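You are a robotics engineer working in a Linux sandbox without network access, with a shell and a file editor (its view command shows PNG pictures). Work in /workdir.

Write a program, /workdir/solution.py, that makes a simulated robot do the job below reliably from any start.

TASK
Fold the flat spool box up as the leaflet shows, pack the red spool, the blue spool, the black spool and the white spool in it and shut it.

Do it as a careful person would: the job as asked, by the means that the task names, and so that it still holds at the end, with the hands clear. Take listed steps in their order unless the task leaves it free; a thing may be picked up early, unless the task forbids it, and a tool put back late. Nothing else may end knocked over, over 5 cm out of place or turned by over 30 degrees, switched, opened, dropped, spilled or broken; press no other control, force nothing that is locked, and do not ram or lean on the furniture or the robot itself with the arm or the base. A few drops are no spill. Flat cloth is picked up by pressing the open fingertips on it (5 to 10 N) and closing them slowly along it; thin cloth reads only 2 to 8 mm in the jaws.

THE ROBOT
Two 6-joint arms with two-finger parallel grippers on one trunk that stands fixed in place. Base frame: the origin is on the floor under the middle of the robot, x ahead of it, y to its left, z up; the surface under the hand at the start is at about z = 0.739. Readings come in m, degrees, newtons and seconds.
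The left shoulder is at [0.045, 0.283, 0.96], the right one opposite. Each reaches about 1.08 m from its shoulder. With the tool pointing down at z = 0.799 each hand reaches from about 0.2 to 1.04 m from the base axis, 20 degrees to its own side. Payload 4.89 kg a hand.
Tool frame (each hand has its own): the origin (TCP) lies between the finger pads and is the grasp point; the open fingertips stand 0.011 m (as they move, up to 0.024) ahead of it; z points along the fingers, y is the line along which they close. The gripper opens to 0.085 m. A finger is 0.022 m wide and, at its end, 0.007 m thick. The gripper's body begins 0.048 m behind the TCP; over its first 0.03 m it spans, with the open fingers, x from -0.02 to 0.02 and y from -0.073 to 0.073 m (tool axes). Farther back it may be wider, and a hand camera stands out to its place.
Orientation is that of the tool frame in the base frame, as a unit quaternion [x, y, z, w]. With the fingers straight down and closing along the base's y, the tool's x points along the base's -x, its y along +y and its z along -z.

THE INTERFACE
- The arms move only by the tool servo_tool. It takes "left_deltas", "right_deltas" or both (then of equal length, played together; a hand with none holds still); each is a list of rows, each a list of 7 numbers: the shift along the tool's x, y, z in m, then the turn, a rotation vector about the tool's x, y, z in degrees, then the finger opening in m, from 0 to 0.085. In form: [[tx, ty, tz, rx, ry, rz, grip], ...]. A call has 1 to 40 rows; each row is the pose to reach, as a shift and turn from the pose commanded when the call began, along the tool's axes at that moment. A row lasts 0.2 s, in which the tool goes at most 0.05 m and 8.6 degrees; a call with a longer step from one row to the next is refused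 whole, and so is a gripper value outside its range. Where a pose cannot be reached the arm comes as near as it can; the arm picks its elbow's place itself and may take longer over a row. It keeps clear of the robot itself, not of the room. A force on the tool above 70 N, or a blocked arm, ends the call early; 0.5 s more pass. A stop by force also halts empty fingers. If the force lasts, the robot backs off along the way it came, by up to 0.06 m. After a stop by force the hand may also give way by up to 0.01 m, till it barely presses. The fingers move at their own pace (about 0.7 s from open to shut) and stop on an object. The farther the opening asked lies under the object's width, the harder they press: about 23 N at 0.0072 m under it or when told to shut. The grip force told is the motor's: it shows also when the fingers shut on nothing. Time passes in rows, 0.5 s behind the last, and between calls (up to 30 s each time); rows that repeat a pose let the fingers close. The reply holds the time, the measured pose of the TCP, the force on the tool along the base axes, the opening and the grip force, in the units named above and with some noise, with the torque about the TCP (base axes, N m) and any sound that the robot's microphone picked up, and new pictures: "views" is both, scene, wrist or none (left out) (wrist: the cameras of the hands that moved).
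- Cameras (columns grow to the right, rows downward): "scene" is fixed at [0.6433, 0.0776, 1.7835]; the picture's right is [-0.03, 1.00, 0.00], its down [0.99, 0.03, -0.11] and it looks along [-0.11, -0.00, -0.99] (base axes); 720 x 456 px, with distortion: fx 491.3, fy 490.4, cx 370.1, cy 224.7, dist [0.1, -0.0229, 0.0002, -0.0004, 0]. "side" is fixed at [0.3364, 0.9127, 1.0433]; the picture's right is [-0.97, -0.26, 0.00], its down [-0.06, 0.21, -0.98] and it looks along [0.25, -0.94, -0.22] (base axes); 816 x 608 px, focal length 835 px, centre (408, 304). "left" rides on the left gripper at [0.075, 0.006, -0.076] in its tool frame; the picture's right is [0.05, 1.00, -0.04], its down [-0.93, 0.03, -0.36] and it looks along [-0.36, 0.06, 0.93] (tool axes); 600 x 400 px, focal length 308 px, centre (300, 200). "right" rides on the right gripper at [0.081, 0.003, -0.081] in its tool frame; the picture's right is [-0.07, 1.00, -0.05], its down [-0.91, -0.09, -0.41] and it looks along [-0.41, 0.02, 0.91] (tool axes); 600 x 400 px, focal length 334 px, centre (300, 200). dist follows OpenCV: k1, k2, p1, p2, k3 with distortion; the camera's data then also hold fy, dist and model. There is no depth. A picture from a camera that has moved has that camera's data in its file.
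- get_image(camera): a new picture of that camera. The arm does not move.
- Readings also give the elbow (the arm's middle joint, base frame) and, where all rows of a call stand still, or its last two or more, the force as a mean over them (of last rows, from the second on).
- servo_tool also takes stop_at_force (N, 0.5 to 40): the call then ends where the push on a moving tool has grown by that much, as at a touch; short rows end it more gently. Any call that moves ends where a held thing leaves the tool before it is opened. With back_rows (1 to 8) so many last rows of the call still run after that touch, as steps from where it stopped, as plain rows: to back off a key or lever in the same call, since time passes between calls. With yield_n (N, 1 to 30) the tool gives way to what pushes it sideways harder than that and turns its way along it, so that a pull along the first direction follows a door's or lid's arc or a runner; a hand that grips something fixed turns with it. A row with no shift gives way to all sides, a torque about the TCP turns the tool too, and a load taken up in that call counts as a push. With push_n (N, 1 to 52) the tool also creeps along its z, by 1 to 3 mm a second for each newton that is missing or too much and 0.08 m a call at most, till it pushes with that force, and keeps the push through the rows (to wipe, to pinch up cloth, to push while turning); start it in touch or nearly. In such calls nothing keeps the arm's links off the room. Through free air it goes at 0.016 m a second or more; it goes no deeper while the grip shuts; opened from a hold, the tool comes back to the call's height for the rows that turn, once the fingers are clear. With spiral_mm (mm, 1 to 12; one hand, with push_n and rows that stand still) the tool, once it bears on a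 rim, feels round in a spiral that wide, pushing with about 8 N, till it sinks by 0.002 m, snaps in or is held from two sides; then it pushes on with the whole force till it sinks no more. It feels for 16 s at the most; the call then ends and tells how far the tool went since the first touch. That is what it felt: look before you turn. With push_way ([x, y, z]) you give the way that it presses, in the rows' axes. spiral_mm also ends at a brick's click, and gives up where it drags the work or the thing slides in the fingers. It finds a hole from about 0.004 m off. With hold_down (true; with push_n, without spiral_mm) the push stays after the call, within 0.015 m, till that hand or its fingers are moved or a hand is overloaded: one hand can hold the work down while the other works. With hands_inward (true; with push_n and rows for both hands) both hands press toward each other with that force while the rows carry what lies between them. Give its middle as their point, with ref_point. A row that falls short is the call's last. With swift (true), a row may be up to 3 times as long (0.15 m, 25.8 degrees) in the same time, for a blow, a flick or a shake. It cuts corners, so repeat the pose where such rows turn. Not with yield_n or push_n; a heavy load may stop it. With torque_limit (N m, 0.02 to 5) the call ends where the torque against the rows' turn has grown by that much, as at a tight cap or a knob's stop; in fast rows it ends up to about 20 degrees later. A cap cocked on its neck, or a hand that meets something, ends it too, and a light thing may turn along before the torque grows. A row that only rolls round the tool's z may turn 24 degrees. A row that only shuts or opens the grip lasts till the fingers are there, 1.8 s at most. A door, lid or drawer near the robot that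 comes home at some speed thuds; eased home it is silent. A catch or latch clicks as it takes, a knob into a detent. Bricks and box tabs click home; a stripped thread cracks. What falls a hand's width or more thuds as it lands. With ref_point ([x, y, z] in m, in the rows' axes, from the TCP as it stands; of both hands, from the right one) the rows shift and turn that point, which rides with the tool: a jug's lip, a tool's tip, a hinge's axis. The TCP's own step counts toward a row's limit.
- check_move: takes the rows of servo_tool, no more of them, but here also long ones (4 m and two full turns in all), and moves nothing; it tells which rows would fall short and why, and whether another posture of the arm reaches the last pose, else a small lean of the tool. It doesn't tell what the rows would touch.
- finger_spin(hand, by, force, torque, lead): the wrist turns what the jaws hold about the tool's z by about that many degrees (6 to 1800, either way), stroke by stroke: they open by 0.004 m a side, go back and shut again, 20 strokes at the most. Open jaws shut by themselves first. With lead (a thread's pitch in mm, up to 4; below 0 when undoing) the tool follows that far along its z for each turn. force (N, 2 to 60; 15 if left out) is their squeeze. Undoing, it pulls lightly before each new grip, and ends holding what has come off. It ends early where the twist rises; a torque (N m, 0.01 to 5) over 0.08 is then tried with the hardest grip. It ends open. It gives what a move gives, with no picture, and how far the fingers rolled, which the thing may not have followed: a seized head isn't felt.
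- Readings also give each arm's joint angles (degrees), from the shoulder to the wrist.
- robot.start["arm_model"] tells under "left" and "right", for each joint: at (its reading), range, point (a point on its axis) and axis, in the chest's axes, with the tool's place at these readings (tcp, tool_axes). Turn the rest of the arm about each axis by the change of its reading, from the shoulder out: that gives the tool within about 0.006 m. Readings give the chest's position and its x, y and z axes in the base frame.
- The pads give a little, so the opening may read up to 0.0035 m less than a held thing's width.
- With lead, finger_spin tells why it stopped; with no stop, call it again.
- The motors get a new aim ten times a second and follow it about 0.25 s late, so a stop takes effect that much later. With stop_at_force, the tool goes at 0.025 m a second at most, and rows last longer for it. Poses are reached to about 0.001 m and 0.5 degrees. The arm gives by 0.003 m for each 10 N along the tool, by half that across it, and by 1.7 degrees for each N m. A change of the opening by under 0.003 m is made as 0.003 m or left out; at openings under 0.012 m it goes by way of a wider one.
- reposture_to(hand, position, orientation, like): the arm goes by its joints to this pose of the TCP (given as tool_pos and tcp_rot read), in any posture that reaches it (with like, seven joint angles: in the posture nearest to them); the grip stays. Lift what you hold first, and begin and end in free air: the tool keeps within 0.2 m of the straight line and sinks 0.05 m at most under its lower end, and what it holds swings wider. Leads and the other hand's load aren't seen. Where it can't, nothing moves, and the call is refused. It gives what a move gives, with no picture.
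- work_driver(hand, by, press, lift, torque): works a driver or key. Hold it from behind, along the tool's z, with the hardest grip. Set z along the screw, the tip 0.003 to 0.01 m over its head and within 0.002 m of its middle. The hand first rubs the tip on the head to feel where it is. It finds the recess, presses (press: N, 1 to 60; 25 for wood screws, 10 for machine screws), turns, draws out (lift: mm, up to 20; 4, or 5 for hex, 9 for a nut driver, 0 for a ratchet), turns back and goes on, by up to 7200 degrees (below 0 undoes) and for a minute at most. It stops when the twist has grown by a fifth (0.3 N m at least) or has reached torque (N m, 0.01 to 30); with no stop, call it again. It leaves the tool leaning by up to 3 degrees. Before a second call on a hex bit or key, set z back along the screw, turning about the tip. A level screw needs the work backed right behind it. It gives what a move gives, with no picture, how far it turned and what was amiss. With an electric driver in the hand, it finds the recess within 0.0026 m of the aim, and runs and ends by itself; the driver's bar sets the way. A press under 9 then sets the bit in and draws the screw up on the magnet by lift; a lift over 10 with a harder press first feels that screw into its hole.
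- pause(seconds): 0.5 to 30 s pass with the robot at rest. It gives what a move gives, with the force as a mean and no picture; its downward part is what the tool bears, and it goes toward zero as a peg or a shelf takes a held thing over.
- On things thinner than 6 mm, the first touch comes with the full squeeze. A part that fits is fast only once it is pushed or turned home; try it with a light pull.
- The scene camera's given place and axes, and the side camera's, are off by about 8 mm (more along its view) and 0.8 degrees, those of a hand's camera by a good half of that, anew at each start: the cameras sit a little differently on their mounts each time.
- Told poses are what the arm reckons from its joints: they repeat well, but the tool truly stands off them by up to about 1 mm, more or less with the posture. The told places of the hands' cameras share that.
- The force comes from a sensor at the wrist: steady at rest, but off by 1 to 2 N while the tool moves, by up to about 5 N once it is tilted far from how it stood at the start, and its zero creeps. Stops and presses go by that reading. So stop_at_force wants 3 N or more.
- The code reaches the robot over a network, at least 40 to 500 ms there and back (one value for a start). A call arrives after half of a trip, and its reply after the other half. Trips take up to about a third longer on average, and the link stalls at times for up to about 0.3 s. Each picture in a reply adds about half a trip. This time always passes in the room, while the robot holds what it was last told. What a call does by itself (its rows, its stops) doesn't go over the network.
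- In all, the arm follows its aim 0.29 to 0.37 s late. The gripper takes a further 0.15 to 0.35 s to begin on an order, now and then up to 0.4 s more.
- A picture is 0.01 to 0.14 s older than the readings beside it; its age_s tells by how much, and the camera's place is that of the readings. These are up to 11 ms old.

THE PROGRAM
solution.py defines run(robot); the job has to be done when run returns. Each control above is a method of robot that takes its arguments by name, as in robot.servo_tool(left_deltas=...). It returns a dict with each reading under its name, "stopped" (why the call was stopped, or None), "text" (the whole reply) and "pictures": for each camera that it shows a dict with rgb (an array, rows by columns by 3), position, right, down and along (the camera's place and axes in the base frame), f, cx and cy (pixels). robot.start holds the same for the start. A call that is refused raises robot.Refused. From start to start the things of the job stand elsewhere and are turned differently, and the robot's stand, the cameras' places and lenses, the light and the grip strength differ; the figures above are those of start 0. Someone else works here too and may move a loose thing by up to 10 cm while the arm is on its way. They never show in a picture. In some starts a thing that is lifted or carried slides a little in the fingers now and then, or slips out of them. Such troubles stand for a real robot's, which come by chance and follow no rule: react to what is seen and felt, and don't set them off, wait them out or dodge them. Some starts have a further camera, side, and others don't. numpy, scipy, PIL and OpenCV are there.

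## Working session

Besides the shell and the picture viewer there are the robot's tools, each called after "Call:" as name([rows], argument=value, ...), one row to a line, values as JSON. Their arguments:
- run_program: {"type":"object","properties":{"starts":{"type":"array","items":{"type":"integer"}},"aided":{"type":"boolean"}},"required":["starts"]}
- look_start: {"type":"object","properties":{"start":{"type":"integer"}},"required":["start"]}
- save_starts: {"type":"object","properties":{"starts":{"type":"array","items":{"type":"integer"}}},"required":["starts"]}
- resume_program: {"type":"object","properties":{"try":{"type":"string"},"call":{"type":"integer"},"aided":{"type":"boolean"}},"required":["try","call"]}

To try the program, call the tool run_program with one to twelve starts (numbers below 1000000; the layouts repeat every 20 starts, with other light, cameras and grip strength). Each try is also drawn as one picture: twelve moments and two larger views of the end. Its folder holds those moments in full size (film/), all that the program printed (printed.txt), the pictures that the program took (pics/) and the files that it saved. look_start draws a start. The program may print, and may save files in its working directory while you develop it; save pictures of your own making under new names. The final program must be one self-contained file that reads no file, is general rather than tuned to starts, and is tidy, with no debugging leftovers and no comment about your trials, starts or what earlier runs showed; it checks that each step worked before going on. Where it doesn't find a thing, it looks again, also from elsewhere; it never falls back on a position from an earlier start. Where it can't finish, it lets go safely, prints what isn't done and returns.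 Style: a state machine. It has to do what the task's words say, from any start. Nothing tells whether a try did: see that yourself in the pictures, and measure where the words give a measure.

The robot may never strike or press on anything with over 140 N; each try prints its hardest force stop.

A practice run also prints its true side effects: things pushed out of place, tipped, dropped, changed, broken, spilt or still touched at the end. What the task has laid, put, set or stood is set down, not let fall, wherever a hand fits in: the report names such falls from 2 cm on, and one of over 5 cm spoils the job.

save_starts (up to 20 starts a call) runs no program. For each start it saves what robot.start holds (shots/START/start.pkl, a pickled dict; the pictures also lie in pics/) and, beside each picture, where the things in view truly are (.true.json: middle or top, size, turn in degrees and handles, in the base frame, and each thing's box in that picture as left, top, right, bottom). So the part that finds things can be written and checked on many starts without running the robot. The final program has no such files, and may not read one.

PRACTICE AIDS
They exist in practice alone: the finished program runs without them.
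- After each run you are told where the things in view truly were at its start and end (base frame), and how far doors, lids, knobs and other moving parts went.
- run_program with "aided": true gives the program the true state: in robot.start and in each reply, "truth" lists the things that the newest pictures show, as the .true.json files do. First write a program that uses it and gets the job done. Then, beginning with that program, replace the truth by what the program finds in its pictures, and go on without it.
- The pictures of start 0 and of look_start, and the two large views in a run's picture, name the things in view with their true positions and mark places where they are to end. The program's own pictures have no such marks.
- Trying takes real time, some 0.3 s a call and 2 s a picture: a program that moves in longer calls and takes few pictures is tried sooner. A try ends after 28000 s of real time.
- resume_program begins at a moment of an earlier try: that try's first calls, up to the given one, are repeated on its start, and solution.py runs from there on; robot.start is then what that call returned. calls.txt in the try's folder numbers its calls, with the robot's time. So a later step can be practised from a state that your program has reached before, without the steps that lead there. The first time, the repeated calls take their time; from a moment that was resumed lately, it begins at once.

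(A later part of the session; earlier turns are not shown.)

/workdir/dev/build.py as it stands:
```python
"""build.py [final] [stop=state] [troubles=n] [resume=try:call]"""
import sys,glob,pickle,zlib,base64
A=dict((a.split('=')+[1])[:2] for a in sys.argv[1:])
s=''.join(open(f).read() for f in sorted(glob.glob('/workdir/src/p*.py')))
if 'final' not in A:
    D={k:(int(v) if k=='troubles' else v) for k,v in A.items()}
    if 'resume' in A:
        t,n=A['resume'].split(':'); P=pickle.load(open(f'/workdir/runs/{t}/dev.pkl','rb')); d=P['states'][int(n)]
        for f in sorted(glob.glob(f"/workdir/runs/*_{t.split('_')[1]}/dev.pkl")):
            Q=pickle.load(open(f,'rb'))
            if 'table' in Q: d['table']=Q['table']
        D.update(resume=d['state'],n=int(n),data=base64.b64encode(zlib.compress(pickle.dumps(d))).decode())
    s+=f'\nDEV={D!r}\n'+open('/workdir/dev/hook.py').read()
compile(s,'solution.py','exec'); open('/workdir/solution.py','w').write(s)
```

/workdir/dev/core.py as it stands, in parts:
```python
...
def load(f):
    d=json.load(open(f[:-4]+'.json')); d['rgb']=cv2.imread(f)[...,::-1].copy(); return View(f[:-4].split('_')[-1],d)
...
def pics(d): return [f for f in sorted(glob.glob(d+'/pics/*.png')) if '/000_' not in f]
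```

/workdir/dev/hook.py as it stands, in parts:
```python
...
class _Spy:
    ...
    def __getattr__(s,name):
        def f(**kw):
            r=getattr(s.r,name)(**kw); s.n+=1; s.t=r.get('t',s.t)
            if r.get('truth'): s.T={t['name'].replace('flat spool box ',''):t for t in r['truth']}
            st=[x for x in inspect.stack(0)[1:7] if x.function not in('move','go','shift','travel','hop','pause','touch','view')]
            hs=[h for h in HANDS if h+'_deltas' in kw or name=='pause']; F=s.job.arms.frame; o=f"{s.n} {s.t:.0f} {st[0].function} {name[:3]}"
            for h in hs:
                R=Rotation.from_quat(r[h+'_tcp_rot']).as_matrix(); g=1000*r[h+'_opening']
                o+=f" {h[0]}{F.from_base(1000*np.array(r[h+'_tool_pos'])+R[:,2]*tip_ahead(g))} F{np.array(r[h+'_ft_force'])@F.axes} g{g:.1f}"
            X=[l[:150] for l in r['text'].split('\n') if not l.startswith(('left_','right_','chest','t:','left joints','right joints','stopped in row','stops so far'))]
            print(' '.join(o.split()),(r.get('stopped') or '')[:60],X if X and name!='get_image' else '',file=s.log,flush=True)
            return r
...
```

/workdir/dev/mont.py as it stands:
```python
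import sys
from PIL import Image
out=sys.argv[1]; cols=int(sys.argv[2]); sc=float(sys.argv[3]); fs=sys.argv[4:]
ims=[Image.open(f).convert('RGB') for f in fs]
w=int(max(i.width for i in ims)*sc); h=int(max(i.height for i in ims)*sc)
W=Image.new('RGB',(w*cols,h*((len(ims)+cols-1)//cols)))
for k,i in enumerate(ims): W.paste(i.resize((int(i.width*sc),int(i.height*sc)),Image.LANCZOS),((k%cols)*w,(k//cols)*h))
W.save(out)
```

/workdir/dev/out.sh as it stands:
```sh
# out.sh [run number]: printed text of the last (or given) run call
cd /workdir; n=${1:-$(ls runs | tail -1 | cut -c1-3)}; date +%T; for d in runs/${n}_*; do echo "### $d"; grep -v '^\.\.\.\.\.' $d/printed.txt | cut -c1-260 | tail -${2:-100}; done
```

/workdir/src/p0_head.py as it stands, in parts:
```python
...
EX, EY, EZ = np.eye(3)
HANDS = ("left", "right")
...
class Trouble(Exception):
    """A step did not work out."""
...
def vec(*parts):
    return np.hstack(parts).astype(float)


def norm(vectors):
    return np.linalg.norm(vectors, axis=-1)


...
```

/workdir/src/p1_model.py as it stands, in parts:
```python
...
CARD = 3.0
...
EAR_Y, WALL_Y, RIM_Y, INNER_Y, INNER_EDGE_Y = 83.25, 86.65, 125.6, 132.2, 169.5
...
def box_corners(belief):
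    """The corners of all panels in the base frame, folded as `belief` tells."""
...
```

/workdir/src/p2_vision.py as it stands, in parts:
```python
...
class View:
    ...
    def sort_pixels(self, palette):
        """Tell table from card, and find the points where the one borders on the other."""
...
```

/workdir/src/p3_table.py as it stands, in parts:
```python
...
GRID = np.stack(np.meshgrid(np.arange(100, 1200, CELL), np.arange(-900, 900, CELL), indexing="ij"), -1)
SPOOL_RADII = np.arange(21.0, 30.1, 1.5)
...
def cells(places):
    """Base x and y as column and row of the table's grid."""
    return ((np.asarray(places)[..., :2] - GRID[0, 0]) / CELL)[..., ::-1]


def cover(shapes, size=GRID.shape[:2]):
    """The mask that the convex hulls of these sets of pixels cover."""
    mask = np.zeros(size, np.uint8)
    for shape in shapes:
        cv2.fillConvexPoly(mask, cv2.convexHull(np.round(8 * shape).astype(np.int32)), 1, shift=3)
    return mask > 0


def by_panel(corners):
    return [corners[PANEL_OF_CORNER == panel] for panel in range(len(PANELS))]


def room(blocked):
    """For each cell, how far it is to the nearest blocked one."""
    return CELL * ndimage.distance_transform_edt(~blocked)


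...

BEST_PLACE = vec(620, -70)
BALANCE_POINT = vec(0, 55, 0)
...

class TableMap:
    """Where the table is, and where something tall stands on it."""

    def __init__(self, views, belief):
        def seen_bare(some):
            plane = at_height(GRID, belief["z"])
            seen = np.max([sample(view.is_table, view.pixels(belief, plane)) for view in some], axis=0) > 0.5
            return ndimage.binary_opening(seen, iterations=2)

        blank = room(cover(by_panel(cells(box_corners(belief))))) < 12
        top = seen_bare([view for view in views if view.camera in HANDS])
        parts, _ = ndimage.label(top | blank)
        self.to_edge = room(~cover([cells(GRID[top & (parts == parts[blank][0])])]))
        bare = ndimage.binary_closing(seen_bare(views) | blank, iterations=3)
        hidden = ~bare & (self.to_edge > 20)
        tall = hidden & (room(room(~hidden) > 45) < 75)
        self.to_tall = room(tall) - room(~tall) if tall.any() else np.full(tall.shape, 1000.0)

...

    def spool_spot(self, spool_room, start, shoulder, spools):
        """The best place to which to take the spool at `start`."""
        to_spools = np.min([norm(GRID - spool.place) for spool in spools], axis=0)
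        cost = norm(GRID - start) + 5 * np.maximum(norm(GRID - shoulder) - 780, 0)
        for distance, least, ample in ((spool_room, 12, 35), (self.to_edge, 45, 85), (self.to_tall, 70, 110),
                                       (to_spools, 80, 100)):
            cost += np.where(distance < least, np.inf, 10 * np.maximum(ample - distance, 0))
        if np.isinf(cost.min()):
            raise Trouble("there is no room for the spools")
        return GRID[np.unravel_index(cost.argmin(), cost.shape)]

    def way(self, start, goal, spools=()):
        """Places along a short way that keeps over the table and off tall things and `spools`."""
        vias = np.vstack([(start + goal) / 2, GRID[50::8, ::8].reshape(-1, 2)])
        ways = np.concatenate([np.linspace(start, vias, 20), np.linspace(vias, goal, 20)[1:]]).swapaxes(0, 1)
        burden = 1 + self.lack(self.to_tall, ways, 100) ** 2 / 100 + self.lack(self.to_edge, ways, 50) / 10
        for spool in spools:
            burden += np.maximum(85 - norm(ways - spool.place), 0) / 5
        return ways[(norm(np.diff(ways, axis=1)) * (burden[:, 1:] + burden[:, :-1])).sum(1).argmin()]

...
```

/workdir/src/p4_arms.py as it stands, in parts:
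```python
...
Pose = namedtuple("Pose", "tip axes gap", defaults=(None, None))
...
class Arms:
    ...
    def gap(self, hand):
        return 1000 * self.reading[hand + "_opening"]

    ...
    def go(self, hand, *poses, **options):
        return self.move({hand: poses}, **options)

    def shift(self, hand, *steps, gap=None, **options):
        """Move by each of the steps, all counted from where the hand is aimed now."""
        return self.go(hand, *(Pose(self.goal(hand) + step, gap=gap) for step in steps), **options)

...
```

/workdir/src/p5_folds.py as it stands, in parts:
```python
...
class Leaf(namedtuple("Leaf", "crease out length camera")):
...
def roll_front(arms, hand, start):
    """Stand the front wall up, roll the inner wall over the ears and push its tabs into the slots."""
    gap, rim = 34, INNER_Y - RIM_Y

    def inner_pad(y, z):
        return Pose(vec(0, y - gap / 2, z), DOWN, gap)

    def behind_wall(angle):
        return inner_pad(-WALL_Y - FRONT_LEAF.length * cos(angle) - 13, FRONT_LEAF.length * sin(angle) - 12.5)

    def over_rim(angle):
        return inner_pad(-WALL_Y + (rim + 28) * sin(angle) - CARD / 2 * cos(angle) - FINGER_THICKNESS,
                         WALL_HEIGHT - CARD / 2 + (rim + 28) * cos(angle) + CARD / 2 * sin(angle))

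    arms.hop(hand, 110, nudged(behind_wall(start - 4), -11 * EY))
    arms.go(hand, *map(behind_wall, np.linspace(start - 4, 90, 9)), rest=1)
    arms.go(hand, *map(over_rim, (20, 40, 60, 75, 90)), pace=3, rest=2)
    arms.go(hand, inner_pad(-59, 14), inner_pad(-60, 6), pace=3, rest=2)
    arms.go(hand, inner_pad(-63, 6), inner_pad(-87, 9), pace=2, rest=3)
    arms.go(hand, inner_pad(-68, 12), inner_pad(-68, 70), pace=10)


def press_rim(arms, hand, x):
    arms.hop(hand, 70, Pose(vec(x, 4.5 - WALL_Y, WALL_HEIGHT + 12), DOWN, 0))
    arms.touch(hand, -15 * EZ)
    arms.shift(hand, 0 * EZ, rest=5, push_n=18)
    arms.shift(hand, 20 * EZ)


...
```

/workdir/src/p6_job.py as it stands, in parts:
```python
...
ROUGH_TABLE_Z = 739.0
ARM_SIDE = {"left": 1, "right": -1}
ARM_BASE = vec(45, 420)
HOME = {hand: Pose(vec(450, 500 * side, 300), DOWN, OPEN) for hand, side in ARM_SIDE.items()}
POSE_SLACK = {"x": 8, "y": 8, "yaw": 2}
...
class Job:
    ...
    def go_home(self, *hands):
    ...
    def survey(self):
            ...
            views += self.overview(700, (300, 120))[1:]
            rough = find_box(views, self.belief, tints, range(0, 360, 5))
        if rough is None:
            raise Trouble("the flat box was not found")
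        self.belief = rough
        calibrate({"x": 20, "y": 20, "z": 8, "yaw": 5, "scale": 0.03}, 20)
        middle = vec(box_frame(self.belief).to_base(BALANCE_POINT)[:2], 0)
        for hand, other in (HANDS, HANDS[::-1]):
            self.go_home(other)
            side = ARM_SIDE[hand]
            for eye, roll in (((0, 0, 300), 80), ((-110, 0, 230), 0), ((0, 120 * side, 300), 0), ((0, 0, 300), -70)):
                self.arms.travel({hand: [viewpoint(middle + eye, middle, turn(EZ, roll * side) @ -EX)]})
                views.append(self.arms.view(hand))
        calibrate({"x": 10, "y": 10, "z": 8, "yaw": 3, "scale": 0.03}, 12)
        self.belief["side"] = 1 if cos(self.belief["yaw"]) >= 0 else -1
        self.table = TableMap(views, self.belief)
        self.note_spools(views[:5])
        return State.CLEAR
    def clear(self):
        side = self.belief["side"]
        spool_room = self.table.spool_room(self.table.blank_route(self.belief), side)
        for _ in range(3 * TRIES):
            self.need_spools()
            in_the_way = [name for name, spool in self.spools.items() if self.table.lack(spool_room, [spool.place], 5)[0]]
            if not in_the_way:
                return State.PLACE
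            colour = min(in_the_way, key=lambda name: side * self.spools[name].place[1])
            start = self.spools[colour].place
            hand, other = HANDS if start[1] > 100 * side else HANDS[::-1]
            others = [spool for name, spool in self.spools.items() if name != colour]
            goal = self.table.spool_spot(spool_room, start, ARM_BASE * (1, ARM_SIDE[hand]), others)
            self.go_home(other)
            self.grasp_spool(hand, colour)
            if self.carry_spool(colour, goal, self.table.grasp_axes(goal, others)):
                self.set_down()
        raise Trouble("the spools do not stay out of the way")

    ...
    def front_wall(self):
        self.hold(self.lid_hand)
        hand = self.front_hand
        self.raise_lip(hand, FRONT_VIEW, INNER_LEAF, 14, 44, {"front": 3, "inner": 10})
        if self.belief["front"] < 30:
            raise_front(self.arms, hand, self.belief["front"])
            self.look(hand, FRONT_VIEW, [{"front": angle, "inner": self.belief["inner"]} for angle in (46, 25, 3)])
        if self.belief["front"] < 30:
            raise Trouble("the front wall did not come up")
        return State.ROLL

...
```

Call:
run_program(starts=[16], aided=true)

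```text
start 16: the program ran to its end; ended at 89 s after 44 calls; force stops 0; side effects: black spool is still touched; picture: runs/030_start16/film.png
truly, at the start (base frame, m): flat spool box middle [0.649, -0.092, 0.738], turned 32.0 degrees; red spool middle [0.552, -0.421, 0.748], turned 157.0 degrees; flat spool box inside top [0.648, -0.09, 0.739], turned 32.0 degrees; blue spool middle [0.504, 0.242, 0.748], turned 157.0 degrees; black spool middle [0.702, 0.29, 0.748], turned -68.0 degrees; white spool middle [0.714, -0.344, 0.748], turned 74.0 degrees; flat spool box left front ear middle [0.62, -0.236, 0.738], turned to 0.0 degrees (shut 90.0, open 0.0); flat spool box left side middle [0.563, -0.145, 0.738], turned to 0.0 degrees (shut 90.0, open 0.0); flat spool box lid flap middle [0.488, 0.166, 0.738], turned to 0.0 degrees (shut 90.0, open 0.0); flat spool box lid middle [0.539, 0.084, 0.738], turned to 0.0 degrees (shut 90.0, open 0.0); flat spool box right lid wing middle [0.616, 0.135, 0.738], turned to 0.0 degrees (shut 90.0, open 0.0); flat spool box inner wall middle [0.729, -0.221, 0.738], turned to 0.0 degrees (shut 90.0, open 0.0); flat spool box wall top middle [0.717, -0.201, 0.738], turned to 0.0 degrees (shut 90.0, open 0.0); flat spool box front wall middle [0.705, -0.182, 0.738], turned to -0.0 degrees (shut 90.0, open 0.0); flat spool box left lid wing middle [0.46, 0.038, 0.738], turned to 0.0 degrees (shut 90.0, open 0.0); flat spool box back wall middle [0.593, -0.002, 0.738], turned to -0.0 degrees (shut 90.0, open 0.0)
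truly, at the end (base frame, m): flat spool box middle [0.649, -0.092, 0.738], turned 32.0 degrees; red spool middle [0.552, -0.421, 0.748], turned 157.0 degrees; flat spool box inside top [0.648, -0.09, 0.739], turned 32.0 degrees; blue spool middle [0.518, -0.308, 0.748], turned 158.0 degrees; black spool middle [0.735, -0.215, 0.759], turned -68.0 degrees; white spool middle [0.714, -0.344, 0.748], turned 74.0 degrees; flat spool box inner wall middle [0.729, -0.221, 0.738], turned to 0.0 degrees (shut 90.0, open 0.0); flat spool box wall top middle [0.717, -0.201, 0.738], turned to 0.0 degrees (shut 90.0, open 0.0); flat spool box front wall middle [0.705, -0.182, 0.738], turned to -0.0 degrees (shut 90.0, open 0.0); flat spool box right front ear middle [0.791, -0.13, 0.738], turned to 0.0 degrees (shut 90.0, open 0.0); flat spool box left front ear middle [0.62, -0.236, 0.738], turned to 0.0 degrees (shut 90.0, open 0.0); flat spool box right side middle [0.735, -0.038, 0.738], turned to 0.0 degrees (shut 90.0, open 0.0); flat spool box left side middle [0.563, -0.145, 0.738], turned to 0.0 degrees (shut 90.0, open 0.0); flat spool box back wall middle [0.593, -0.002, 0.738], turned to -0.0 degrees (shut 90.0, open 0.0); flat spool box right back ear middle [0.679, 0.051, 0.738], turned to 0.0 degrees (shut 90.0, open 0.0); flat spool box left back ear middle [0.508, -0.056, 0.738], turned to 0.0 degrees (shut 90.0, open 0.0)
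truly, parts that move: flat spool box left front ear turns from 90 (shut) to 0 (open) degrees: 0 at the start, 0 to 0 on the way, 0 at the end; flat spool box left side turns from 90 (shut) to 0 (open) degrees: 0 at the start, 0 to 0 on the way, 0 at the end; flat spool box lid flap turns from 90 (shut) to 0 (open) degrees: 0 at the start, 0 to 0 on the way, 0 at the end; flat spool box lid turns from 90 (shut) to 0 (open) degrees: 0 at the start, 0 to 0 on the way, 0 at the end; flat spool box right lid wing turns from 90 (shut) to 0 (open) degrees: 0 at the start, 0 to 0 on the way, 0 at the end; flat spool box inner wall turns from 90 (shut) to 0 (open) degrees: 0 at the start, 0 to 0 on the way, 0 at the end; flat spool box wall top turns from 90 (shut) to 0 (open) degrees: 0 at the start, 0 to 0 on the way, 0 at the end; flat spool box front wall turns from 90 (shut) to 0 (open) degrees: -0 at the start, -0 to -0 on the way, -0 at the end
.................................................................................................................................................................................................................................................................................................................................................................................................................................................................................................................................................................................................................................................................................................................................................................................................................................................................................................................................................................................................................................................................................................................................................................................................................................................................................................................................................................................................................................................................................................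..................................................................................................................................................................................................................................................................................................................................................................................................................................................................................................................................................................................................................................................................................................................................................................................................................................................................................................................................................................................................................................................................................................
```

```bash
cd /workdir && bash dev/out.sh; tail -12 $(ls -d runs/* | tail -1)/log.txt | cut -c1-250
```

```text
10:22:21
### runs/030_start16
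== survey call 0 t 0
26 survey z737.0 s0.9986 sup[1237, 3951] err[-0.5 -0.7 -0.2] at[649.1 -90.9 32.1]
{'bla': (696, 288, 1.08), 'blu': (503, 243, 1.03), 'red': (552, -421, 1.19), 'whi': (714, -343, 1.2)} [620. -70.   0.]
== clear call 26 t 45
TROUBLE 42 the left hand fell short of its aim
end 42 88.5
31 60 grasp_spool ser l[502.8 243.1 6.1] F[-0.6 0.6 0.2] g85.2  
32 62 grasp_spool ser l[502.5 243.2 7.8] F[-0.7 -0.2 1. ] g48.0  
33 67 carry_through ser l[ 517. -308. 18.6] F[ 0. 0. -1.1] g48.0  
34 69 set_down ser l[ 517.1 -307.6 8. ] F[0.2 0.7 0.7] g48.0 stopped in row 1 (left hand): the force on the tool changed  
35 70 set_down ser l[ 517. -307.9 7.3] F[-0.2 0.5 0.2] g60.0  
36 72 set_down ser l[ 517.5 -308.1 100.4] F[-0.5 0. -0.3] g60.0  
37 77 spot_spool ser l[698.3 287.6 98.6] F[ 0.2 0.1 -0.6] g84.7  
38 77 spot_spool get  
39 79 grasp_spool ser l[697.9 290.4 49.7] F[-0.3 0.3 -0.4] g84.7  
40 82 grasp_spool ser l[698.3 291.4 6. ] F[-0.6 0. 0.4] g84.7  
41 83 grasp_spool ser l[698.5 291.8 7.2] F[ 0.1 0.1 -0.8] g48.0  
42 88 carry_through ser l[ 732.3 -215.1 18.2] F[-1. 0.4 -0.9] g48.0  ['left hand out of reach, approached as far as the arm can: row 23 (row 23: joint 3 at its end (1 is at the shoulder); short by 0.02 m and 0.0 degrees)']
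```

```bash
cd /workdir && python3 - <<'E'
s=open('src/p3_table.py').read()
a=s.index('    def spool_spot'); b=s.index('    def way(')
s=s[:a]+'''    def spool_spot(self, spool_room, start, hands, spools):
        """The best place in reach of all `hands` to which to take the spool at `start`, or None."""
        to_spools = np.min([norm(GRID - spool.place) for spool in spools], axis=0)
        in_reach = np.min([reach_left(hand, GRID) for hand in hands], axis=0)
        cost = norm(GRID - start)
        for distance, least, ample in ((spool_room, 12, 30), (self.to_edge, 45, 75), (self.to_tall, 70, 110),
                                       (to_spools, 75, 90), (in_reach, 10, 30)):
            cost += np.where(distance < least, np.inf, 10 * np.maximum(ample - distance, 0))
        return GRID[np.unravel_index(cost.argmin(), cost.shape)] if np.isfinite(cost.min()) else None

'''+s[b:]
s=s.replace('''class TableMap:''','''def reach_left(hand, places):
    """How much farther than these places the hand could reach with its fingers down."""
    return REACH - norm(places - ARM_BASE * (1, ARM_SIDE[hand]))


def to_box(belief):
    return room(cover(by_panel(cells(box_corners(belief)))))


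class TableMap:''').replace('blank = room(cover(by_panel(cells(box_corners(belief))))) < 12','blank = to_box(belief) < 12')
s=s.replace('BEST_PLACE = ','ARM_SIDE = {"left": 1, "right": -1}\nARM_BASE, REACH = vec(45, 420), 905.0\nBEST_PLACE = ')
open('src/p3_table.py','w').write(s)
s=open('src/p6_job.py').read()
s=s.replace('ARM_SIDE = {"left": 1, "right": -1}\nARM_BASE = vec(45, 420)\n','')
a=s.index('            hand, other = HANDS if start'); b=s.index('            self.go_home(other)\n            self.grasp')
s=s[:a]+'''            hand, other = self.front_hand, self.lid_hand
            if reach_left(hand, start) < min(0, reach_left(other, start)):
                hand, other = other, hand
            others = [spool for name, spool in self.spools.items() if name != colour]
            spots = [self.table.spool_spot(free, start, {hand, self.front_hand}, others)
                     for free in (spool_room, to_box(self.belief) - SPOOL_RADII[-1])[:1 + (hand == self.lid_hand)]]
            goal = next((spot for spot in spots if spot is not None), None)
            if goal is None:
                raise Trouble("there is no room for the spools")
'''+s[b:]
open('src/p6_job.py','w').write(s)
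E
python3 dev/build.py resume=030_start16:26
```

```text
(no output)
```

Call:
resume_program(try="030_start16", call=26, aided=true)

```text
start 16: the program ran to its end; ended at 370 s after 123 calls; force stops 1, the hardest at 70 N; side effects: reel box is still touched; picture: runs/031_start16/film.png
truly, at the start (base frame, m): flat spool box middle [0.649, -0.092, 0.738], turned 32.0 degrees; red spool middle [0.552, -0.421, 0.748], turned 157.0 degrees; flat spool box inside top [0.648, -0.09, 0.739], turned 32.0 degrees; blue spool middle [0.504, 0.242, 0.748], turned 157.0 degrees; black spool middle [0.702, 0.29, 0.748], turned -68.0 degrees; white spool middle [0.714, -0.344, 0.748], turned 74.0 degrees; flat spool box left front ear middle [0.62, -0.236, 0.738], turned to 0.0 degrees (shut 90.0, open 0.0); flat spool box left side middle [0.563, -0.145, 0.738], turned to 0.0 degrees (shut 90.0, open 0.0); flat spool box lid flap middle [0.488, 0.166, 0.738], turned to 0.0 degrees (shut 90.0, open 0.0); flat spool box lid middle [0.539, 0.084, 0.738], turned to 0.0 degrees (shut 90.0, open 0.0); flat spool box right lid wing middle [0.616, 0.135, 0.738], turned to 0.0 degrees (shut 90.0, open 0.0); flat spool box inner wall middle [0.729, -0.221, 0.738], turned to 0.0 degrees (shut 90.0, open 0.0); flat spool box wall top middle [0.717, -0.201, 0.738], turned to 0.0 degrees (shut 90.0, open 0.0); flat spool box front wall middle [0.705, -0.182, 0.738], turned to -0.0 degrees (shut 90.0, open 0.0); flat spool box left lid wing middle [0.46, 0.038, 0.738], turned to 0.0 degrees (shut 90.0, open 0.0); flat spool box back wall middle [0.593, -0.002, 0.738], turned to -0.0 degrees (shut 90.0, open 0.0)
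truly, at the end (base frame, m): flat spool box middle [0.624, -0.076, 0.738], turned -1.0 degrees; red spool middle [0.552, -0.421, 0.748], turned 157.0 degrees; flat spool box inside top [0.624, -0.074, 0.739], turned -1.0 degrees; blue spool middle [0.507, -0.3, 0.748], turned 157.0 degrees; black spool middle [0.794, -0.28, 0.748], turned -67.0 degrees; white spool middle [0.714, -0.344, 0.748], turned 74.0 degrees; flat spool box back wall middle [0.625, 0.03, 0.738], turned to 0.1 degrees (shut 90.0, open 0.0); flat spool box right back ear middle [0.712, 0.028, 0.757], turned to -10.5 degrees (shut 90.0, open 0.0); flat spool box left back ear middle [0.537, 0.03, 0.757], turned to -15.1 degrees (shut 90.0, open 0.0); flat spool box right side middle [0.707, -0.077, 0.757], turned to 86.0 degrees (shut 90.0, open 0.0); flat spool box left side middle [0.542, -0.075, 0.757], turned to 87.6 degrees (shut 90.0, open 0.0); flat spool box inner wall middle [0.623, -0.17, 0.788], turned to 30.1 degrees (shut 90.0, open 0.0); flat spool box lid middle [0.627, 0.131, 0.738], turned to -0.2 degrees (shut 90.0, open 0.0); flat spool box wall top middle [0.623, -0.186, 0.772], turned to 55.2 degrees (shut 90.0, open 0.0); flat spool box right front ear middle [0.682, -0.163, 0.759], turned to 84.1 degrees (shut 90.0, open 0.0); flat spool box front wall middle [0.623, -0.175, 0.753], turned to 52.2 degrees (shut 90.0, open 0.0)
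truly, parts that move: flat spool box left front ear turns from 90 (shut) to 0 (open) degrees: 0 at the start, -32.1 to 143.1 on the way, 85.2 at the end; flat spool box left side turns from 90 (shut) to 0 (open) degrees: 0 at the start, 0 to 147.3 on the way, 87.6 at the end; flat spool box lid flap turns from 90 (shut) to 0 (open) degrees: 0 at the start, 0 to 0 on the way, 0 at the end; flat spool box lid turns from 90 (shut) to 0 (open) degrees: 0 at the start, -0.2 to 0.1 on the way, -0.2 at the end; flat spool box right lid wing turns from 90 (shut) to 0 (open) degrees: 0 at the start, 0 to 0 on the way, 0 at the end; flat spool box inner wall turns from 90 (shut) to 0 (open) degrees: 0 at the start, 0 to 60 on the way, 30.1 at the end; flat spool box wall top turns from 90 (shut) to 0 (open) degrees: 0 at the start, 0 to 98 on the way, 55.2 at the end; flat spool box front wall turns from 90 (shut) to 0 (open) degrees: -0 at the start, -0 to 91.1 on the way, 52.2 at the end
...........................................................................................................................................................................................................................................................................................................................................................................................................................................................................................................................................................................................................................................................................................................................................................................................................................................................................................................................................................................................................................................................................................................................................................................................................................................................................................................................................................................................................................................................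........................................................................................................................................................................................................................................................................................................................................................................................................................................................................................................................................................................................................................................................................................................................................................................................................................................................................................................................................................................................................................................................................................................................................
```

```bash
cd /workdir && bash dev/out.sh; tail -14 $(ls -d runs/* | tail -1)/log.txt | cut -c1-250
```

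```text
10:32:17
### runs/031_start16
== clear call 26 t 0
== place call 61 t 123
73 look sup[499] err[-0.4 -1.2 -0.1] at[621.3 -69.4 -0.3]
== sides call 73 t 157
74 look sup[499] err[-0.4 -1.3 -0.1] at[621.2 -69.4 -0.3]
79 look sup[449] err[ 0.1 0. -0.1] at[621.1 -70.6 -0.4]
86 look sup[438, 438] err[ 0.1 0.1 -0.1] at[621.2 -71. -0.9] side+=9/8
93 look sup[448, 326, 324] err[-0. -0.3 -0.2] at[621.5 -70.8 -1. ] side+=86/86 frontE+=-10/-11 backE+=-10/-11
100 look sup[453, 453] err[-0.1 -0.1 -0. ] at[623.9 -70.9 -0.6] side-=14/11
107 look sup[443, 290, 292] err[ 0.2 -0.1 -0.2] at[624. -70.9 -0.6] side-=88/88 frontE-=-15 backE-=-15/-15
== front_ears call 107 t 262
113 look sup[419] err[ 0.2 0. -0.2] at[624.1 -71. -0.6] side+=83/82 frontE+=85/84
119 look sup[397] err[-0.2 0. -0.1] at[623.8 -71. -0.6] side-=84/84 frontE-=85/85
== front_wall call 119 t 304
126 look sup[391, 390] err[-0.3 -0.4 -0.1] at[624.1 -70.1 -0.6] front=3 inner=14
133 look sup[423, 422, 283] err[ 0.1 -0.3 -0. ] at[623.8 -70.3 -0.5] front=47/46 rim=0/14 inner=16/1
== roll call 133 t 335
141 look sup[239] err[-0.4 -1.7 -0.2] at[624.5 -74.6 -0.5] front=90/52 rim=90/55 inner=90/30 side+=87/86 frontE+=90/84 side-=88/88 frontE-=90
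147 look sup[245] err[-0. -1.4 -0.2] at[624.3 -74.8 -0.6]
TROUBLE 147 the tabs did not click home
end 147 368.8
134 338 roll_front ser r[ -0.2 -188.3 43.8] F[-0.4 0.2 0.2] g33.6  
135 341 roll_front ser r[ -0.5 -116.3 69.7] F[-0.4 -1.3 -0.1] g33.6  
136 347 roll_front ser r[ 0.5 -75.2 43.9] F[-0.6 -0.8 5.3] g34.1  
137 350 roll_front ser r[ 0.2 -75.4 6.9] F[-0.4 2.4 2.8] g34.1  
138 354 roll_front ser r[ 0.4 -88.8 11.8] F[-0.4 2.7 2.2] g34.3 stopped in row 14 (left hand): the force on the tool passed  
139 356 roll_front ser r[ -0.6 -86.2 69.6] F[-0.2 -0.4 -0.2] g34.1  
140 359 look ser r[ 12.2 -82.9 165.1] F[-2.1 0.5 0.6] g85.2  
141 359 look get  
142 362 press_rim ser r[ -0.2 -81.8 53.7] F[-0.6 -0.3 1.7] g0.0  
143 363 press_rim ser r[ -0. -81.6 46.2] F[-0.2 0.4 0.8] g0.0 stopped in row 1 (right hand): the force on the tool changed 
144 365 press_rim ser r[ -0.2 -79.9 42.1] F[-2.8 2.2 16.7] g0.0  
145 366 press_rim ser r[ -1. -82.1 54.5] F[ 0.3 -0.6 -0.2] g0.0  
146 369 look ser r[ 11.7 -81.4 163. ] F[-1.5 0.7 0.9] g84.7  
147 369 look get  
```

```bash
cd /workdir && d=runs/031_start16; grep -E '^ *(13[5-9])\b' $d/calls.txt | cut -c1-420; sed -n '/^6[2-9] \|^7[0-8] /p' $d/log.txt | cut -c1-200; ls $d/pics | tail -8 | tr '\n' ' '; grep -v '^\.\.\.' runs/016_start10/printed.txt | tail -22 | cut -c1-150;  grep -v '^\.\.\.' runs/017_start10/printed.txt | cut -c1-150; python3 dev/mont.py dev/m1.png 3 0.75 $(ls $d/pics/*.png | tail -4 | head -3)
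```

```text
135 340.6 s servo_tool
136 346.6 s servo_tool
137 350.4 s servo_tool
138 353.8 s servo_tool
139 356.0 s servo_tool
62 127 go_home ser r[ 449.8 -499.9 297.9] F[-0.2 0. 0.2] g84.7  
63 133 place ser l[136.3 25.2 8.2] F[-0.7 0.6 0. ] g84.7  
64 134 place ser l[136.3 25. 0.9] F[0.2 0.8 2.5] g85.2  
65 138 place ser r[-135.1 24.8 9.6] F[-0.3 -0.4 0. ] g84.7  
66 139 place ser r[-134.9 24.7 1.1] F[-0.1 0.3 1.2] g84.7  
67 141 place ser l[131.9 25.9 0.7] F[ 7.3 -0.9 2.4] g85.2 r[-130.2 25.1 1.2] F[-7. -2.2 1.4] g85.2  
68 147 place ser l[111.5 -15.5 1.4] F[ 6.6 -2. -0.7] g85.2 r[-110.4 124.4 2.3] F[-6.8 2.3 -0.3] g85.2  
69 148 place ser l[135.9 24.7 0.9] F[-1.3 -0.1 0.9] g84.7 r[-133.4 25.2 2.3] F[ 0.4 -0.4 -0.1] g84.7  
70 150 place ser l[136.1 24.9 101.2] F[-0.5 -0.5 -0.2] g84.7 r[-134.2 25.1 103.2] F[ 0.5 -0.5 -0.2] g84.7  
71 154 go_home ser r[ 448.8 -500.3 297.3] F[-0.2 -0.1 0.2] g84.7  
72 157 look ser l[ 11.3 171.9 183.1] F[-0.4 0.3 -0.3] g84.7  
73 157 look get  
74 157 look get  
75 161 hold ser l[ 0.6 55.2 14.3] F[-0.5 -0.3 -0.3] g0.0  
76 162 hold ser l[ 1. 55.2 4.2] F[0.4 0. 1.3] g0.0 stopped in row 1 (left hand): the force on the tool changed  
77 164 hold ser l[ 0.8 55.2 2.5] F[-8.9 2.5 36.1] g0.0  
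78 169 look ser r[ 11.9 -79.8 164.9] F[-2.1 0.7 1.1] g84.7  
177_right.json 177_right.png 183_right.json 183_right.png 184_side.json 184_side.png 185_scene.json 185_scene.png 146.5 r [   0.1 -186.2   42.8] F[-0.   0.9  0.6] g34.0    box 607.6,-76.2,4.2
149.3 r [  -0.1 -114.4   71.4] F[ 0.  -0.9  0.1] g33.6   fw=83 iw=3 lfe=88 rfe=88 wt=18
151.3 r [ -0.2 -98.8  74.1] F[-0.2 -1.3  0. ] g33.6   fw=91 iw=4 lfe=91 rfe=91 wt=20
153.2 r [  0.1 -87.8  69.1] F[ 0.8 -2.2  1.7] g34.0   iw=9 lfe=92 rfe=92 wt=30
155.0 r [ -0.1 -78.2  61.1] F[ 1.5 -0.5  4.6] g34.4   iw=12 lfe=94 rfe=94 wt=43
156.6 r [ -0.1 -75.1  53.4] F[ 1.  -0.4  4.5] g34.4   lfe=97 rfe=97 wt=58
158.2 r [ -0.1 -73.4  44.5] F[ 0.9 -0.2  5. ] g34.0   iw=13 lfe=100 ls=85 rfe=100 rs=85 wt=73
159.6 r [  0.2 -72.4  38.6] F[-2.9  1.   8.2] g34.8   iw=18 ls=87 rs=87 wt=79
161.1 r [ -0.  -72.9  29.8] F[-0.7  0.1  4.7] g34.8   iw=22 lfe=95 ls=90 rfe=95 rs=90 wt=92
162.5 r [  0.1 -72.8  24.2] F[-1.8  1.5  6.8] g35.2   iw=26 lfe=94 ls=91 rfe=94 rs=91 wt=98
163.9 r [ -0.1 -72.3  16.8] F[-0.8  2.7  7.1] g36.5   iw=40 lfe=93 rfe=93
  pic side 
166.8 r [ -0.7 -74.6  16.6] F[-2.1 -3.8  7.4] g27.9   iw=42 lfe=91 rfe=91
169.1 r [ -0.7 -77.2  16.1] F[-1.  -4.2  5.1] g22.4   iw=51 lfe=90 rfe=90
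171.3 r [ -0.4 -79.3  16.1] F[-1.7 -3.3  5.7] g19.6   fw=89 iw=59 lfe=90 rfe=90 wt=97
172.9 r [ -0.5 -79.7  16.2] F[-2.3 -0.1  4.9] g19.2   iw=62 ls=90 rs=90 wt=95
174.5 r [ -0.6 -80.   16.4] F[-0.9  1.6  4. ] g18.8   iw=65 wt=93
176.2 r [ -0.5 -80.1  16.4] F[-4.3  1.4 12.7] g18.4   iw=66
177.8 r [ -0.2 -80.7  12.8] F[-0.5  1.9  1.7] g30.8   fw=88 iw=58
179.0 r [ -0.3 -81.7  72.5] F[-0.2  0.3 -0.8] g30.4   fw=52 iw=36 lfe=86 ls=88 rfe=86 rs=87 wt=57
  pic side 
  pic right 
  pic side fw=91 iw=40 lbe=-18 lfe=93 ls=91 rbe=-14 rfe=93 rs=91 wt=98 box 607.6,-76.4,4.4
166.2 r [ -0.6 -76.9   6.6] F[-0.2  2.4  3.4] g34.4   iw=50 lfe=91 rfe=91
167.4 r [ -0.6 -79.1   5.6] F[0.5 4.8 0.2] g34.8   iw=54 lfe=90 rfe=90
168.7 r [ -0.6 -82.    5.6] F[ 0.4  5.2 -0.2] g34.8   fw=89 iw=58 wt=98
169.9 r [ -0.8 -83.3   5.4] F[-1.2 10.7 -0.4] g35.5   iw=59
171.1 r [ -0.8 -84.4   5.7] F[ 0.1 15.6 -2.2] g36.5   iw=60 wt=97 box 607.6,-77.0,4.2
173.1 r [ -0.8 -86.7   5.3] F[ 0.  18.4 -2.2] g37.2   iw=66 wt=93 box 607.6,-77.8,4.2
174.4 r [ -0.9 -91.    6.2] F[ 1.3 14.6 -3.2] g36.9   iw=85 wt=80
175.6 r [ -1.1 -93.8   6.3] F[ 1.  14.5 -3.9] g36.5   iw=95 wt=75
176.8 r [ -1.1 -97.8   6.5] F[ 1.3 12.1 -4.3] g35.9   iw=106 wt=70 box 607.6,-78.8,4.2
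178.0 r [  -1.3 -100.3    6.5] F[ 1.  13.8 -5.1] g36.5   fw=90 iw=109 wt=71
  pic side 
179.6 r [ -0.9 -78.1   8.6] F[-0.6  0.1  0.2] g34.4   iw=102 wt=77
```

View /workdir/dev/m1.png

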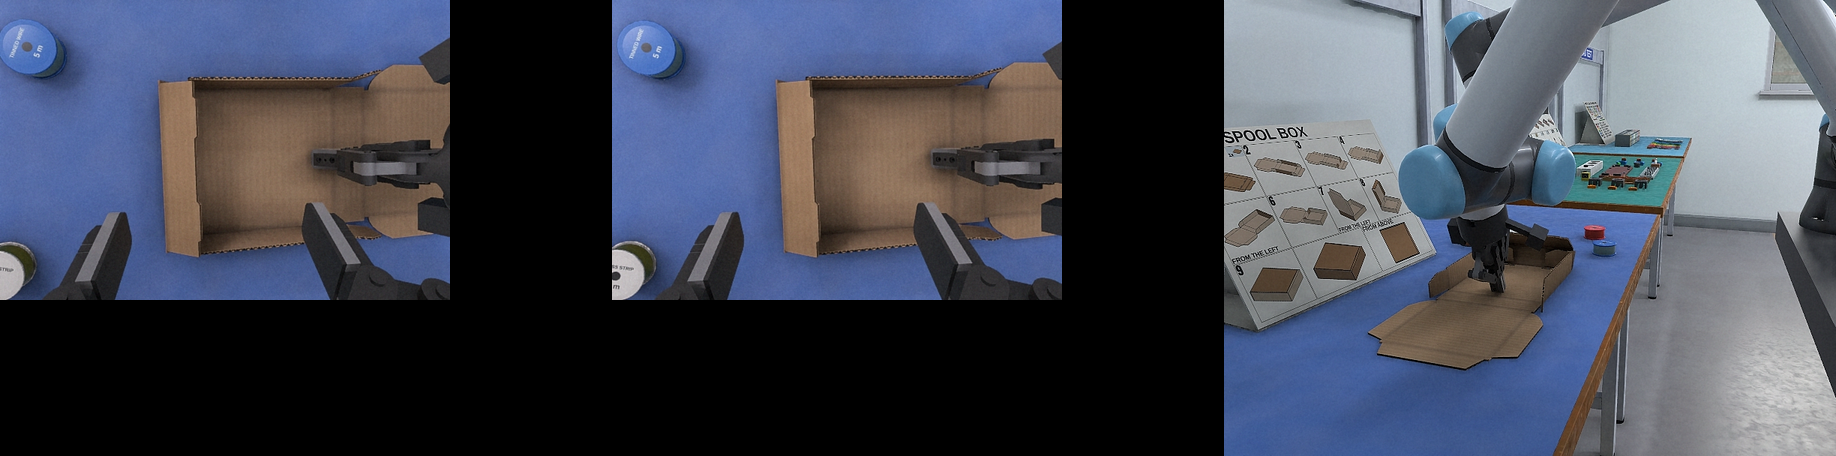

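```bash
cd /workdir && python3 - <<'E'
s=open('src/p5_folds.py').read()
a=s.index('    arms.go(hand, inner_pad(-59, 14)'); b=s.index('def press_rim')
s=s[:a]+'''    arms.go(hand, inner_pad(-58, 14), inner_pad(-58, 4), pace=3, rest=2)
    for squeeze in (28, 25, 22, 19, 16, 13, 9, 3):
        width = max(arms.gap(hand) - 3, rim + CARD)
        arms.go(hand, Pose(vec(0, (width - CARD) / 2 - WALL_Y, np.interp(width, (14, 22), (7, 4))), gap=squeeze), rest=2)
    arms.shift(hand, -3 * EZ, pace=1, rest=4)
    arms.shift(hand, 0 * EZ, gap=20, rest=2)
    arms.shift(hand, 60 * EZ, pace=15)


'''+s[b:]
s=s.replace('and push its tabs into the slots','and pinch its tabs into the slots')
open('src/p5_folds.py','w').write(s)
s=open('src/p6_job.py').read()
s=s.replace('{"front": 3, "inner": 10}','{"front": 3, "rim": 12, "inner": 1}').replace('"inner": self.belief["inner"]}','"rim": self.belief["rim"]}')
open('src/p6_job.py','w').write(s)
s=open('dev/hook.py').read()
s=s.replace('''            X=[l[:150]''','''            if s.job.holder and s.job.holder not in hs and name!='get_image': o+=f" H{(np.array(r[s.job.holder+'_ft_force'])@F.axes).astype(int)}"
            X=[l[:150]''')
open('dev/hook.py','w').write(s)
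E
cat >> dev/core.py <<'E'
def looks(d):
    """(call, view, belief before, args, belief after, truth) of each look of a try"""
    D=pickle.load(open(d+'/dev.pkl','rb')); pal=[s['palettes'] for s in D['states'].values()][-1]
    N=[int(l.split()[0]) for l in open(d+'/log.txt') if l.split()[3]=='get']; F=dict(zip(N,pics(d)))
    for n,b0,a,b1,T in D['looks']:
        if n in F:
            v=load(F[n]); v.file=F[n]; yield n,v.sort_pixels(pal[v.camera]),b0,a,b1,T
E
python3 dev/build.py resume=031_start16:133
```

```text
(no output)
```

Call:
resume_program(try="031_start16", call=133, aided=true)

```text
start 16: the program ran to its end; ended at 780 s after 186 calls; force stops 0; side effects: none; picture: runs/032_start16/film.png
truly, at the start (base frame, m): flat spool box middle [0.649, -0.092, 0.738], turned 32.0 degrees; red spool middle [0.552, -0.421, 0.748], turned 157.0 degrees; flat spool box inside top [0.648, -0.09, 0.739], turned 32.0 degrees; blue spool middle [0.504, 0.242, 0.748], turned 157.0 degrees; black spool middle [0.702, 0.29, 0.748], turned -68.0 degrees; white spool middle [0.714, -0.344, 0.748], turned 74.0 degrees; flat spool box left front ear middle [0.62, -0.236, 0.738], turned to 0.0 degrees (shut 90.0, open 0.0); flat spool box left side middle [0.563, -0.145, 0.738], turned to 0.0 degrees (shut 90.0, open 0.0); flat spool box lid flap middle [0.488, 0.166, 0.738], turned to 0.0 degrees (shut 90.0, open 0.0); flat spool box lid middle [0.539, 0.084, 0.738], turned to 0.0 degrees (shut 90.0, open 0.0); flat spool box right lid wing middle [0.616, 0.135, 0.738], turned to 0.0 degrees (shut 90.0, open 0.0); flat spool box inner wall middle [0.729, -0.221, 0.738], turned to 0.0 degrees (shut 90.0, open 0.0); flat spool box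 wall top middle [0.717, -0.201, 0.738], turned to 0.0 degrees (shut 90.0, open 0.0); flat spool box front wall middle [0.705, -0.182, 0.738], turned to -0.0 degrees (shut 90.0, open 0.0); flat spool box left lid wing middle [0.46, 0.038, 0.738], turned to 0.0 degrees (shut 90.0, open 0.0); flat spool box back wall middle [0.593, -0.002, 0.738], turned to -0.0 degrees (shut 90.0, open 0.0)
truly, at the end (base frame, m): flat spool box middle [0.627, -0.07, 0.738], turned -1.0 degrees; flat spool box inside top [0.627, -0.069, 0.739], turned -1.0 degrees
truly, parts that move: flat spool box left front ear turns from 90 (shut) to 0 (open) degrees: 0 at the start, -32.1 to 143.1 on the way, 89.5 at the end; flat spool box left side turns from 90 (shut) to 0 (open) degrees: 0 at the start, 0 to 147.3 on the way, 88.9 at the end; flat spool box lid flap turns from 90 (shut) to 0 (open) degrees: 0 at the start, 0 to 152.4 on the way, 90.9 at the end; flat spool box lid turns from 90 (shut) to 0 (open) degrees: 0 at the start, 0 to 89.8 on the way, 89.8 at the end; flat spool box right lid wing turns from 90 (shut) to 0 (open) degrees: 0 at the start, 0 to 99.6 on the way, 86.9 at the end; flat spool box inner wall turns from 90 (shut) to 0 (open) degrees: 0 at the start, 0 to 109.2 on the way, 96.7 at the end; flat spool box wall top turns from 90 (shut) to 0 (open) degrees: 0 at the start, 0 to 97.7 on the way, 82.2 at the end; flat spool box front wall turns from 90 (shut) to 0 (open) degrees: -0 at the start, -0 to 91.1 on the way, 89.3 at the end
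................................................................................................................................................................................................................................................................................................................................................................................................................................................................................................................................................................................................................................................................................................................................................................................................................................................................................................................................................................................................................................................................................................................................................................................................................................................................................................................................................................................................................................................................................................................................................................................................................................................................................................................................................................................................................................................................................................................................................................................................................................................................................................................................................................................................................................................................................................................................................................................................................................................................................................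...................................................................................................
```

```bash
cd /workdir && bash dev/out.sh; d=$(ls -d runs/* | tail -1); head -24 $d/log.txt | cut -c1-150; tail -4 $d/log.txt | cut -c1-250
```

```text
10:47:39
### runs/032_start16
== roll call 133 t 0
150 look sup[336] err[-0.5 -0.2 -0.2] at[624.2 -70.6 -0.5] front=90/90 rim=90/76 inner=90/103 side+=89/88 frontE+=90/90 backE+=-10/-10 side-=89/88 frontE-=90 backE-=-15/-15
156 look sup[338] err[-0.4 -0.1 -0.1] at[624.3 -70.7 -0.5] rim=90/82 inner=90/97
== back_ears call 156 t 382
158 look sup[366] err[-0.5 -0.3 -0.2] at[624.3 -70.5 -0.5] frontE-=90/90
163 look sup[491] err[-0.8 -1.1 -0.2] at[625. -69.7 -0.5] front=88/89
169 look sup[456] err[-0.9 -1.1 -0.2] at[625.7 -69.3 -0.7] backE+=85/86
175 look sup[428] err[-0.6 -1.4 -0.3] at[626.1 -69. -0.8] backE-=85/85
== back_wall call 175 t 442
182 look sup[440, 440] err[-0.8 -1.1 -0.2] at[626.4 -69.5 -0.8] flap=17
191 look sup[324, 324, 143] err[-0.4 -0.5 -0.1] at[626.8 -70.1 -1. ] back=38/36 flap=20
== wings call 191 t 488
201 look sup[341, 340, 318] err[-1. -0.6 -0.1] at[627.4 -69.8 -0.9] wing+=57
211 look sup[338, 338, 307] err[-0.8 -0.5 -0.1] at[627.6 -69.9 -1.1] back=38/38 wing-=56
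== flap call 211 t 540
229 look sup[454, 454, 379] err[-0.8 -1.3 -0.2] at[627.7 -69.1 -1. ] flap=92
== pack call 229 t 596
232 look sup[348] err[-0.9 -0.9 -0.2] at[627.7 -69.5 -1. ] lid=0/4 flap=92/91 wing+=58/55 wing-=56/55
239 look sup[343] err[-1.1 -0.7 -0.1] at[627.7 -69.7 -1. ]
245 look sup[351] err[-1. -0.9 -0.2] at[627.7 -69.4 -1. ]
246 look sup[350] err[-1. -0.9 -0.2] at[627.7 -69.4 -1. ]
261 look sup[350] err[-1. -0.9 -0.1] at[627.6 -69.5 -1. ]
267 look sup[351] err[-0.9 -1. -0.2] at[627.7 -69.3 -1. ]
268 look sup[351] err[-0.9 -1. -0.2] at[627.7 -69.2 -1. ]
275 look sup[341] err[-1. -0.9 -0.1] at[627.7 -69.5 -1. ]
281 look sup[351] err[-1. -1. -0.2] at[627.7 -69.3 -0.9]
282 look sup[349] err[-1. -0.9 -0.2] at[627.7 -69.3 -1. ]
289 look sup[350] err[-1. -0.9 -0.1] at[627.7 -69.5 -1. ]
295 look sup[351] err[-0.9 -1. -0.2] at[627.6 -69.2 -1. ]
== shut call 295 t 717
296 look sup[352] err[-1. -1. -0.2] at[627.7 -69.3 -0.9]
316 look sup[220, 220, 219, 149] err[-0.9 -0.7 0.1] at[628.3 -69.8 -1.1] back=90/91 lid=90/90 flap=90 side+=91/89 wing+=90/87 backE+=85/90 wing-=90/87 backE-=85/90
The box is folded, packed and shut.
end 317 779.4
134 338 roll_front ser r[ -0.3 -187.8 43.4] F[-0.1 -0.1 -0.1] g33.6 H[ 0 1 34]  
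135 340 roll_front ser r[ -0.1 -117. 70.6] F[-0.2 -1.4 0. ] g33.6 H[ 0 1 34]  
136 346 roll_front ser r[ 0.8 -75.6 44.6] F[-0.2 -1. 4.8] g34.1 H[ 0 1 34]  
137 350 roll_front ser r[ 0.2 -73.6 5.2] F[-0.1 2.1 1.6] g34.1 H[ 0 1 34]  
138 352 roll_front ser r[ 0.2 -73. 4.7] F[ 0.9 -2.7 1.3] g30.5 H[ 0 1 34]  
139 354 roll_front ser r[ 0.1 -74.7 4.3] F[-1.1 0.1 0.2] g28.8 H[ 0 1 34]  
140 356 roll_front ser r[ 0.2 -76.8 4.1] F[-1.7 -3.5 0.2] g23.3 H[ 0 2 34]  
141 357 roll_front ser r[ 0.1 -77.5 4.5] F[-1.3 -0.5 0. ] g21.6 H[ 0 1 34]  
142 358 roll_front ser r[ 0.1 -79.1 4.4] F[-1. -1.7 -2.6] g18.5 H[ 0 1 34]  
143 360 roll_front ser r[ 0.5 -80.6 5.4] F[-0.8 -1.7 -4. ] g15.1 H[ 0 1 34]  
144 361 roll_front ser r[ 0.3 -82.8 5.5] F[ 1.3 -1.5 -5.4] g10.8 H[ 0 1 34]  
145 363 roll_front ser r[ 0.2 -83.6 5. ] F[ 1.1 -0.5 -5.2] g9.1 H[-1 1 34]  
146 365 roll_front ser r[ 0.1 -83.7 5. ] F[-2.9 0.4 0.6] g9.1 H[ 0 1 34]  
147 367 roll_front ser r[ -0.4 -83.4 4.5] F[-0.1 -0.2 -0.1] g19.9 H[ 0 1 34]  
148 369 roll_front ser r[ 0.2 -83.6 64.3] F[ 0.2 -0.3 -0.2] g19.9 H[ 0 2 33]  
149 372 look ser r[ 12.4 -79.6 164.4] F[-2.2 0.5 0.9] g85.2 H[ 0 1 34]  
150 372 look get  
151 374 press_rim ser r[ 0. -82.8 53.7] F[-0.2 -0.1 -0.2] g0.0 H[ 0 1 34]  
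152 376 press_rim ser r[ 0.3 -82.7 42.9] F[-0.3 -0.1 0.1] g0.0 H[ 0 1 34] stopped in row 1 (right hand): the force on the tool changed ['heard: click,
153 378 press_rim ser r[ 0.4 -82.5 42.4] F[-3.7 -0.8 18.3] g0.0 H[ 0 1 33]  
154 379 press_rim ser r[ 0.6 -82.6 54.8] F[-0.2 -0.5 -0.6] g0.0 H[ 0 1 34]  
155 382 look ser r[ 11.3 -80. 162.2] F[-1.6 0.9 0.8] g84.7 H[ 0 1 34]  
156 382 look get  
157 387 go_home ser l[446. 501.1 294.1] F[-0.6 0. -0.4] g85.2  
314 772 go_home ser r[ 450.5 -499.7 300. ] F[ 0. 0.6 -0.2] g85.2  
315 775 look ser l[ 9.8 222.3 183.3] F[-0.4 -0. -1. ] g84.7  
316 775 look get  
317 779 go_home ser l[450.8 499.8 300.9] F[-0.6 0.4 0.2] g84.7  
```

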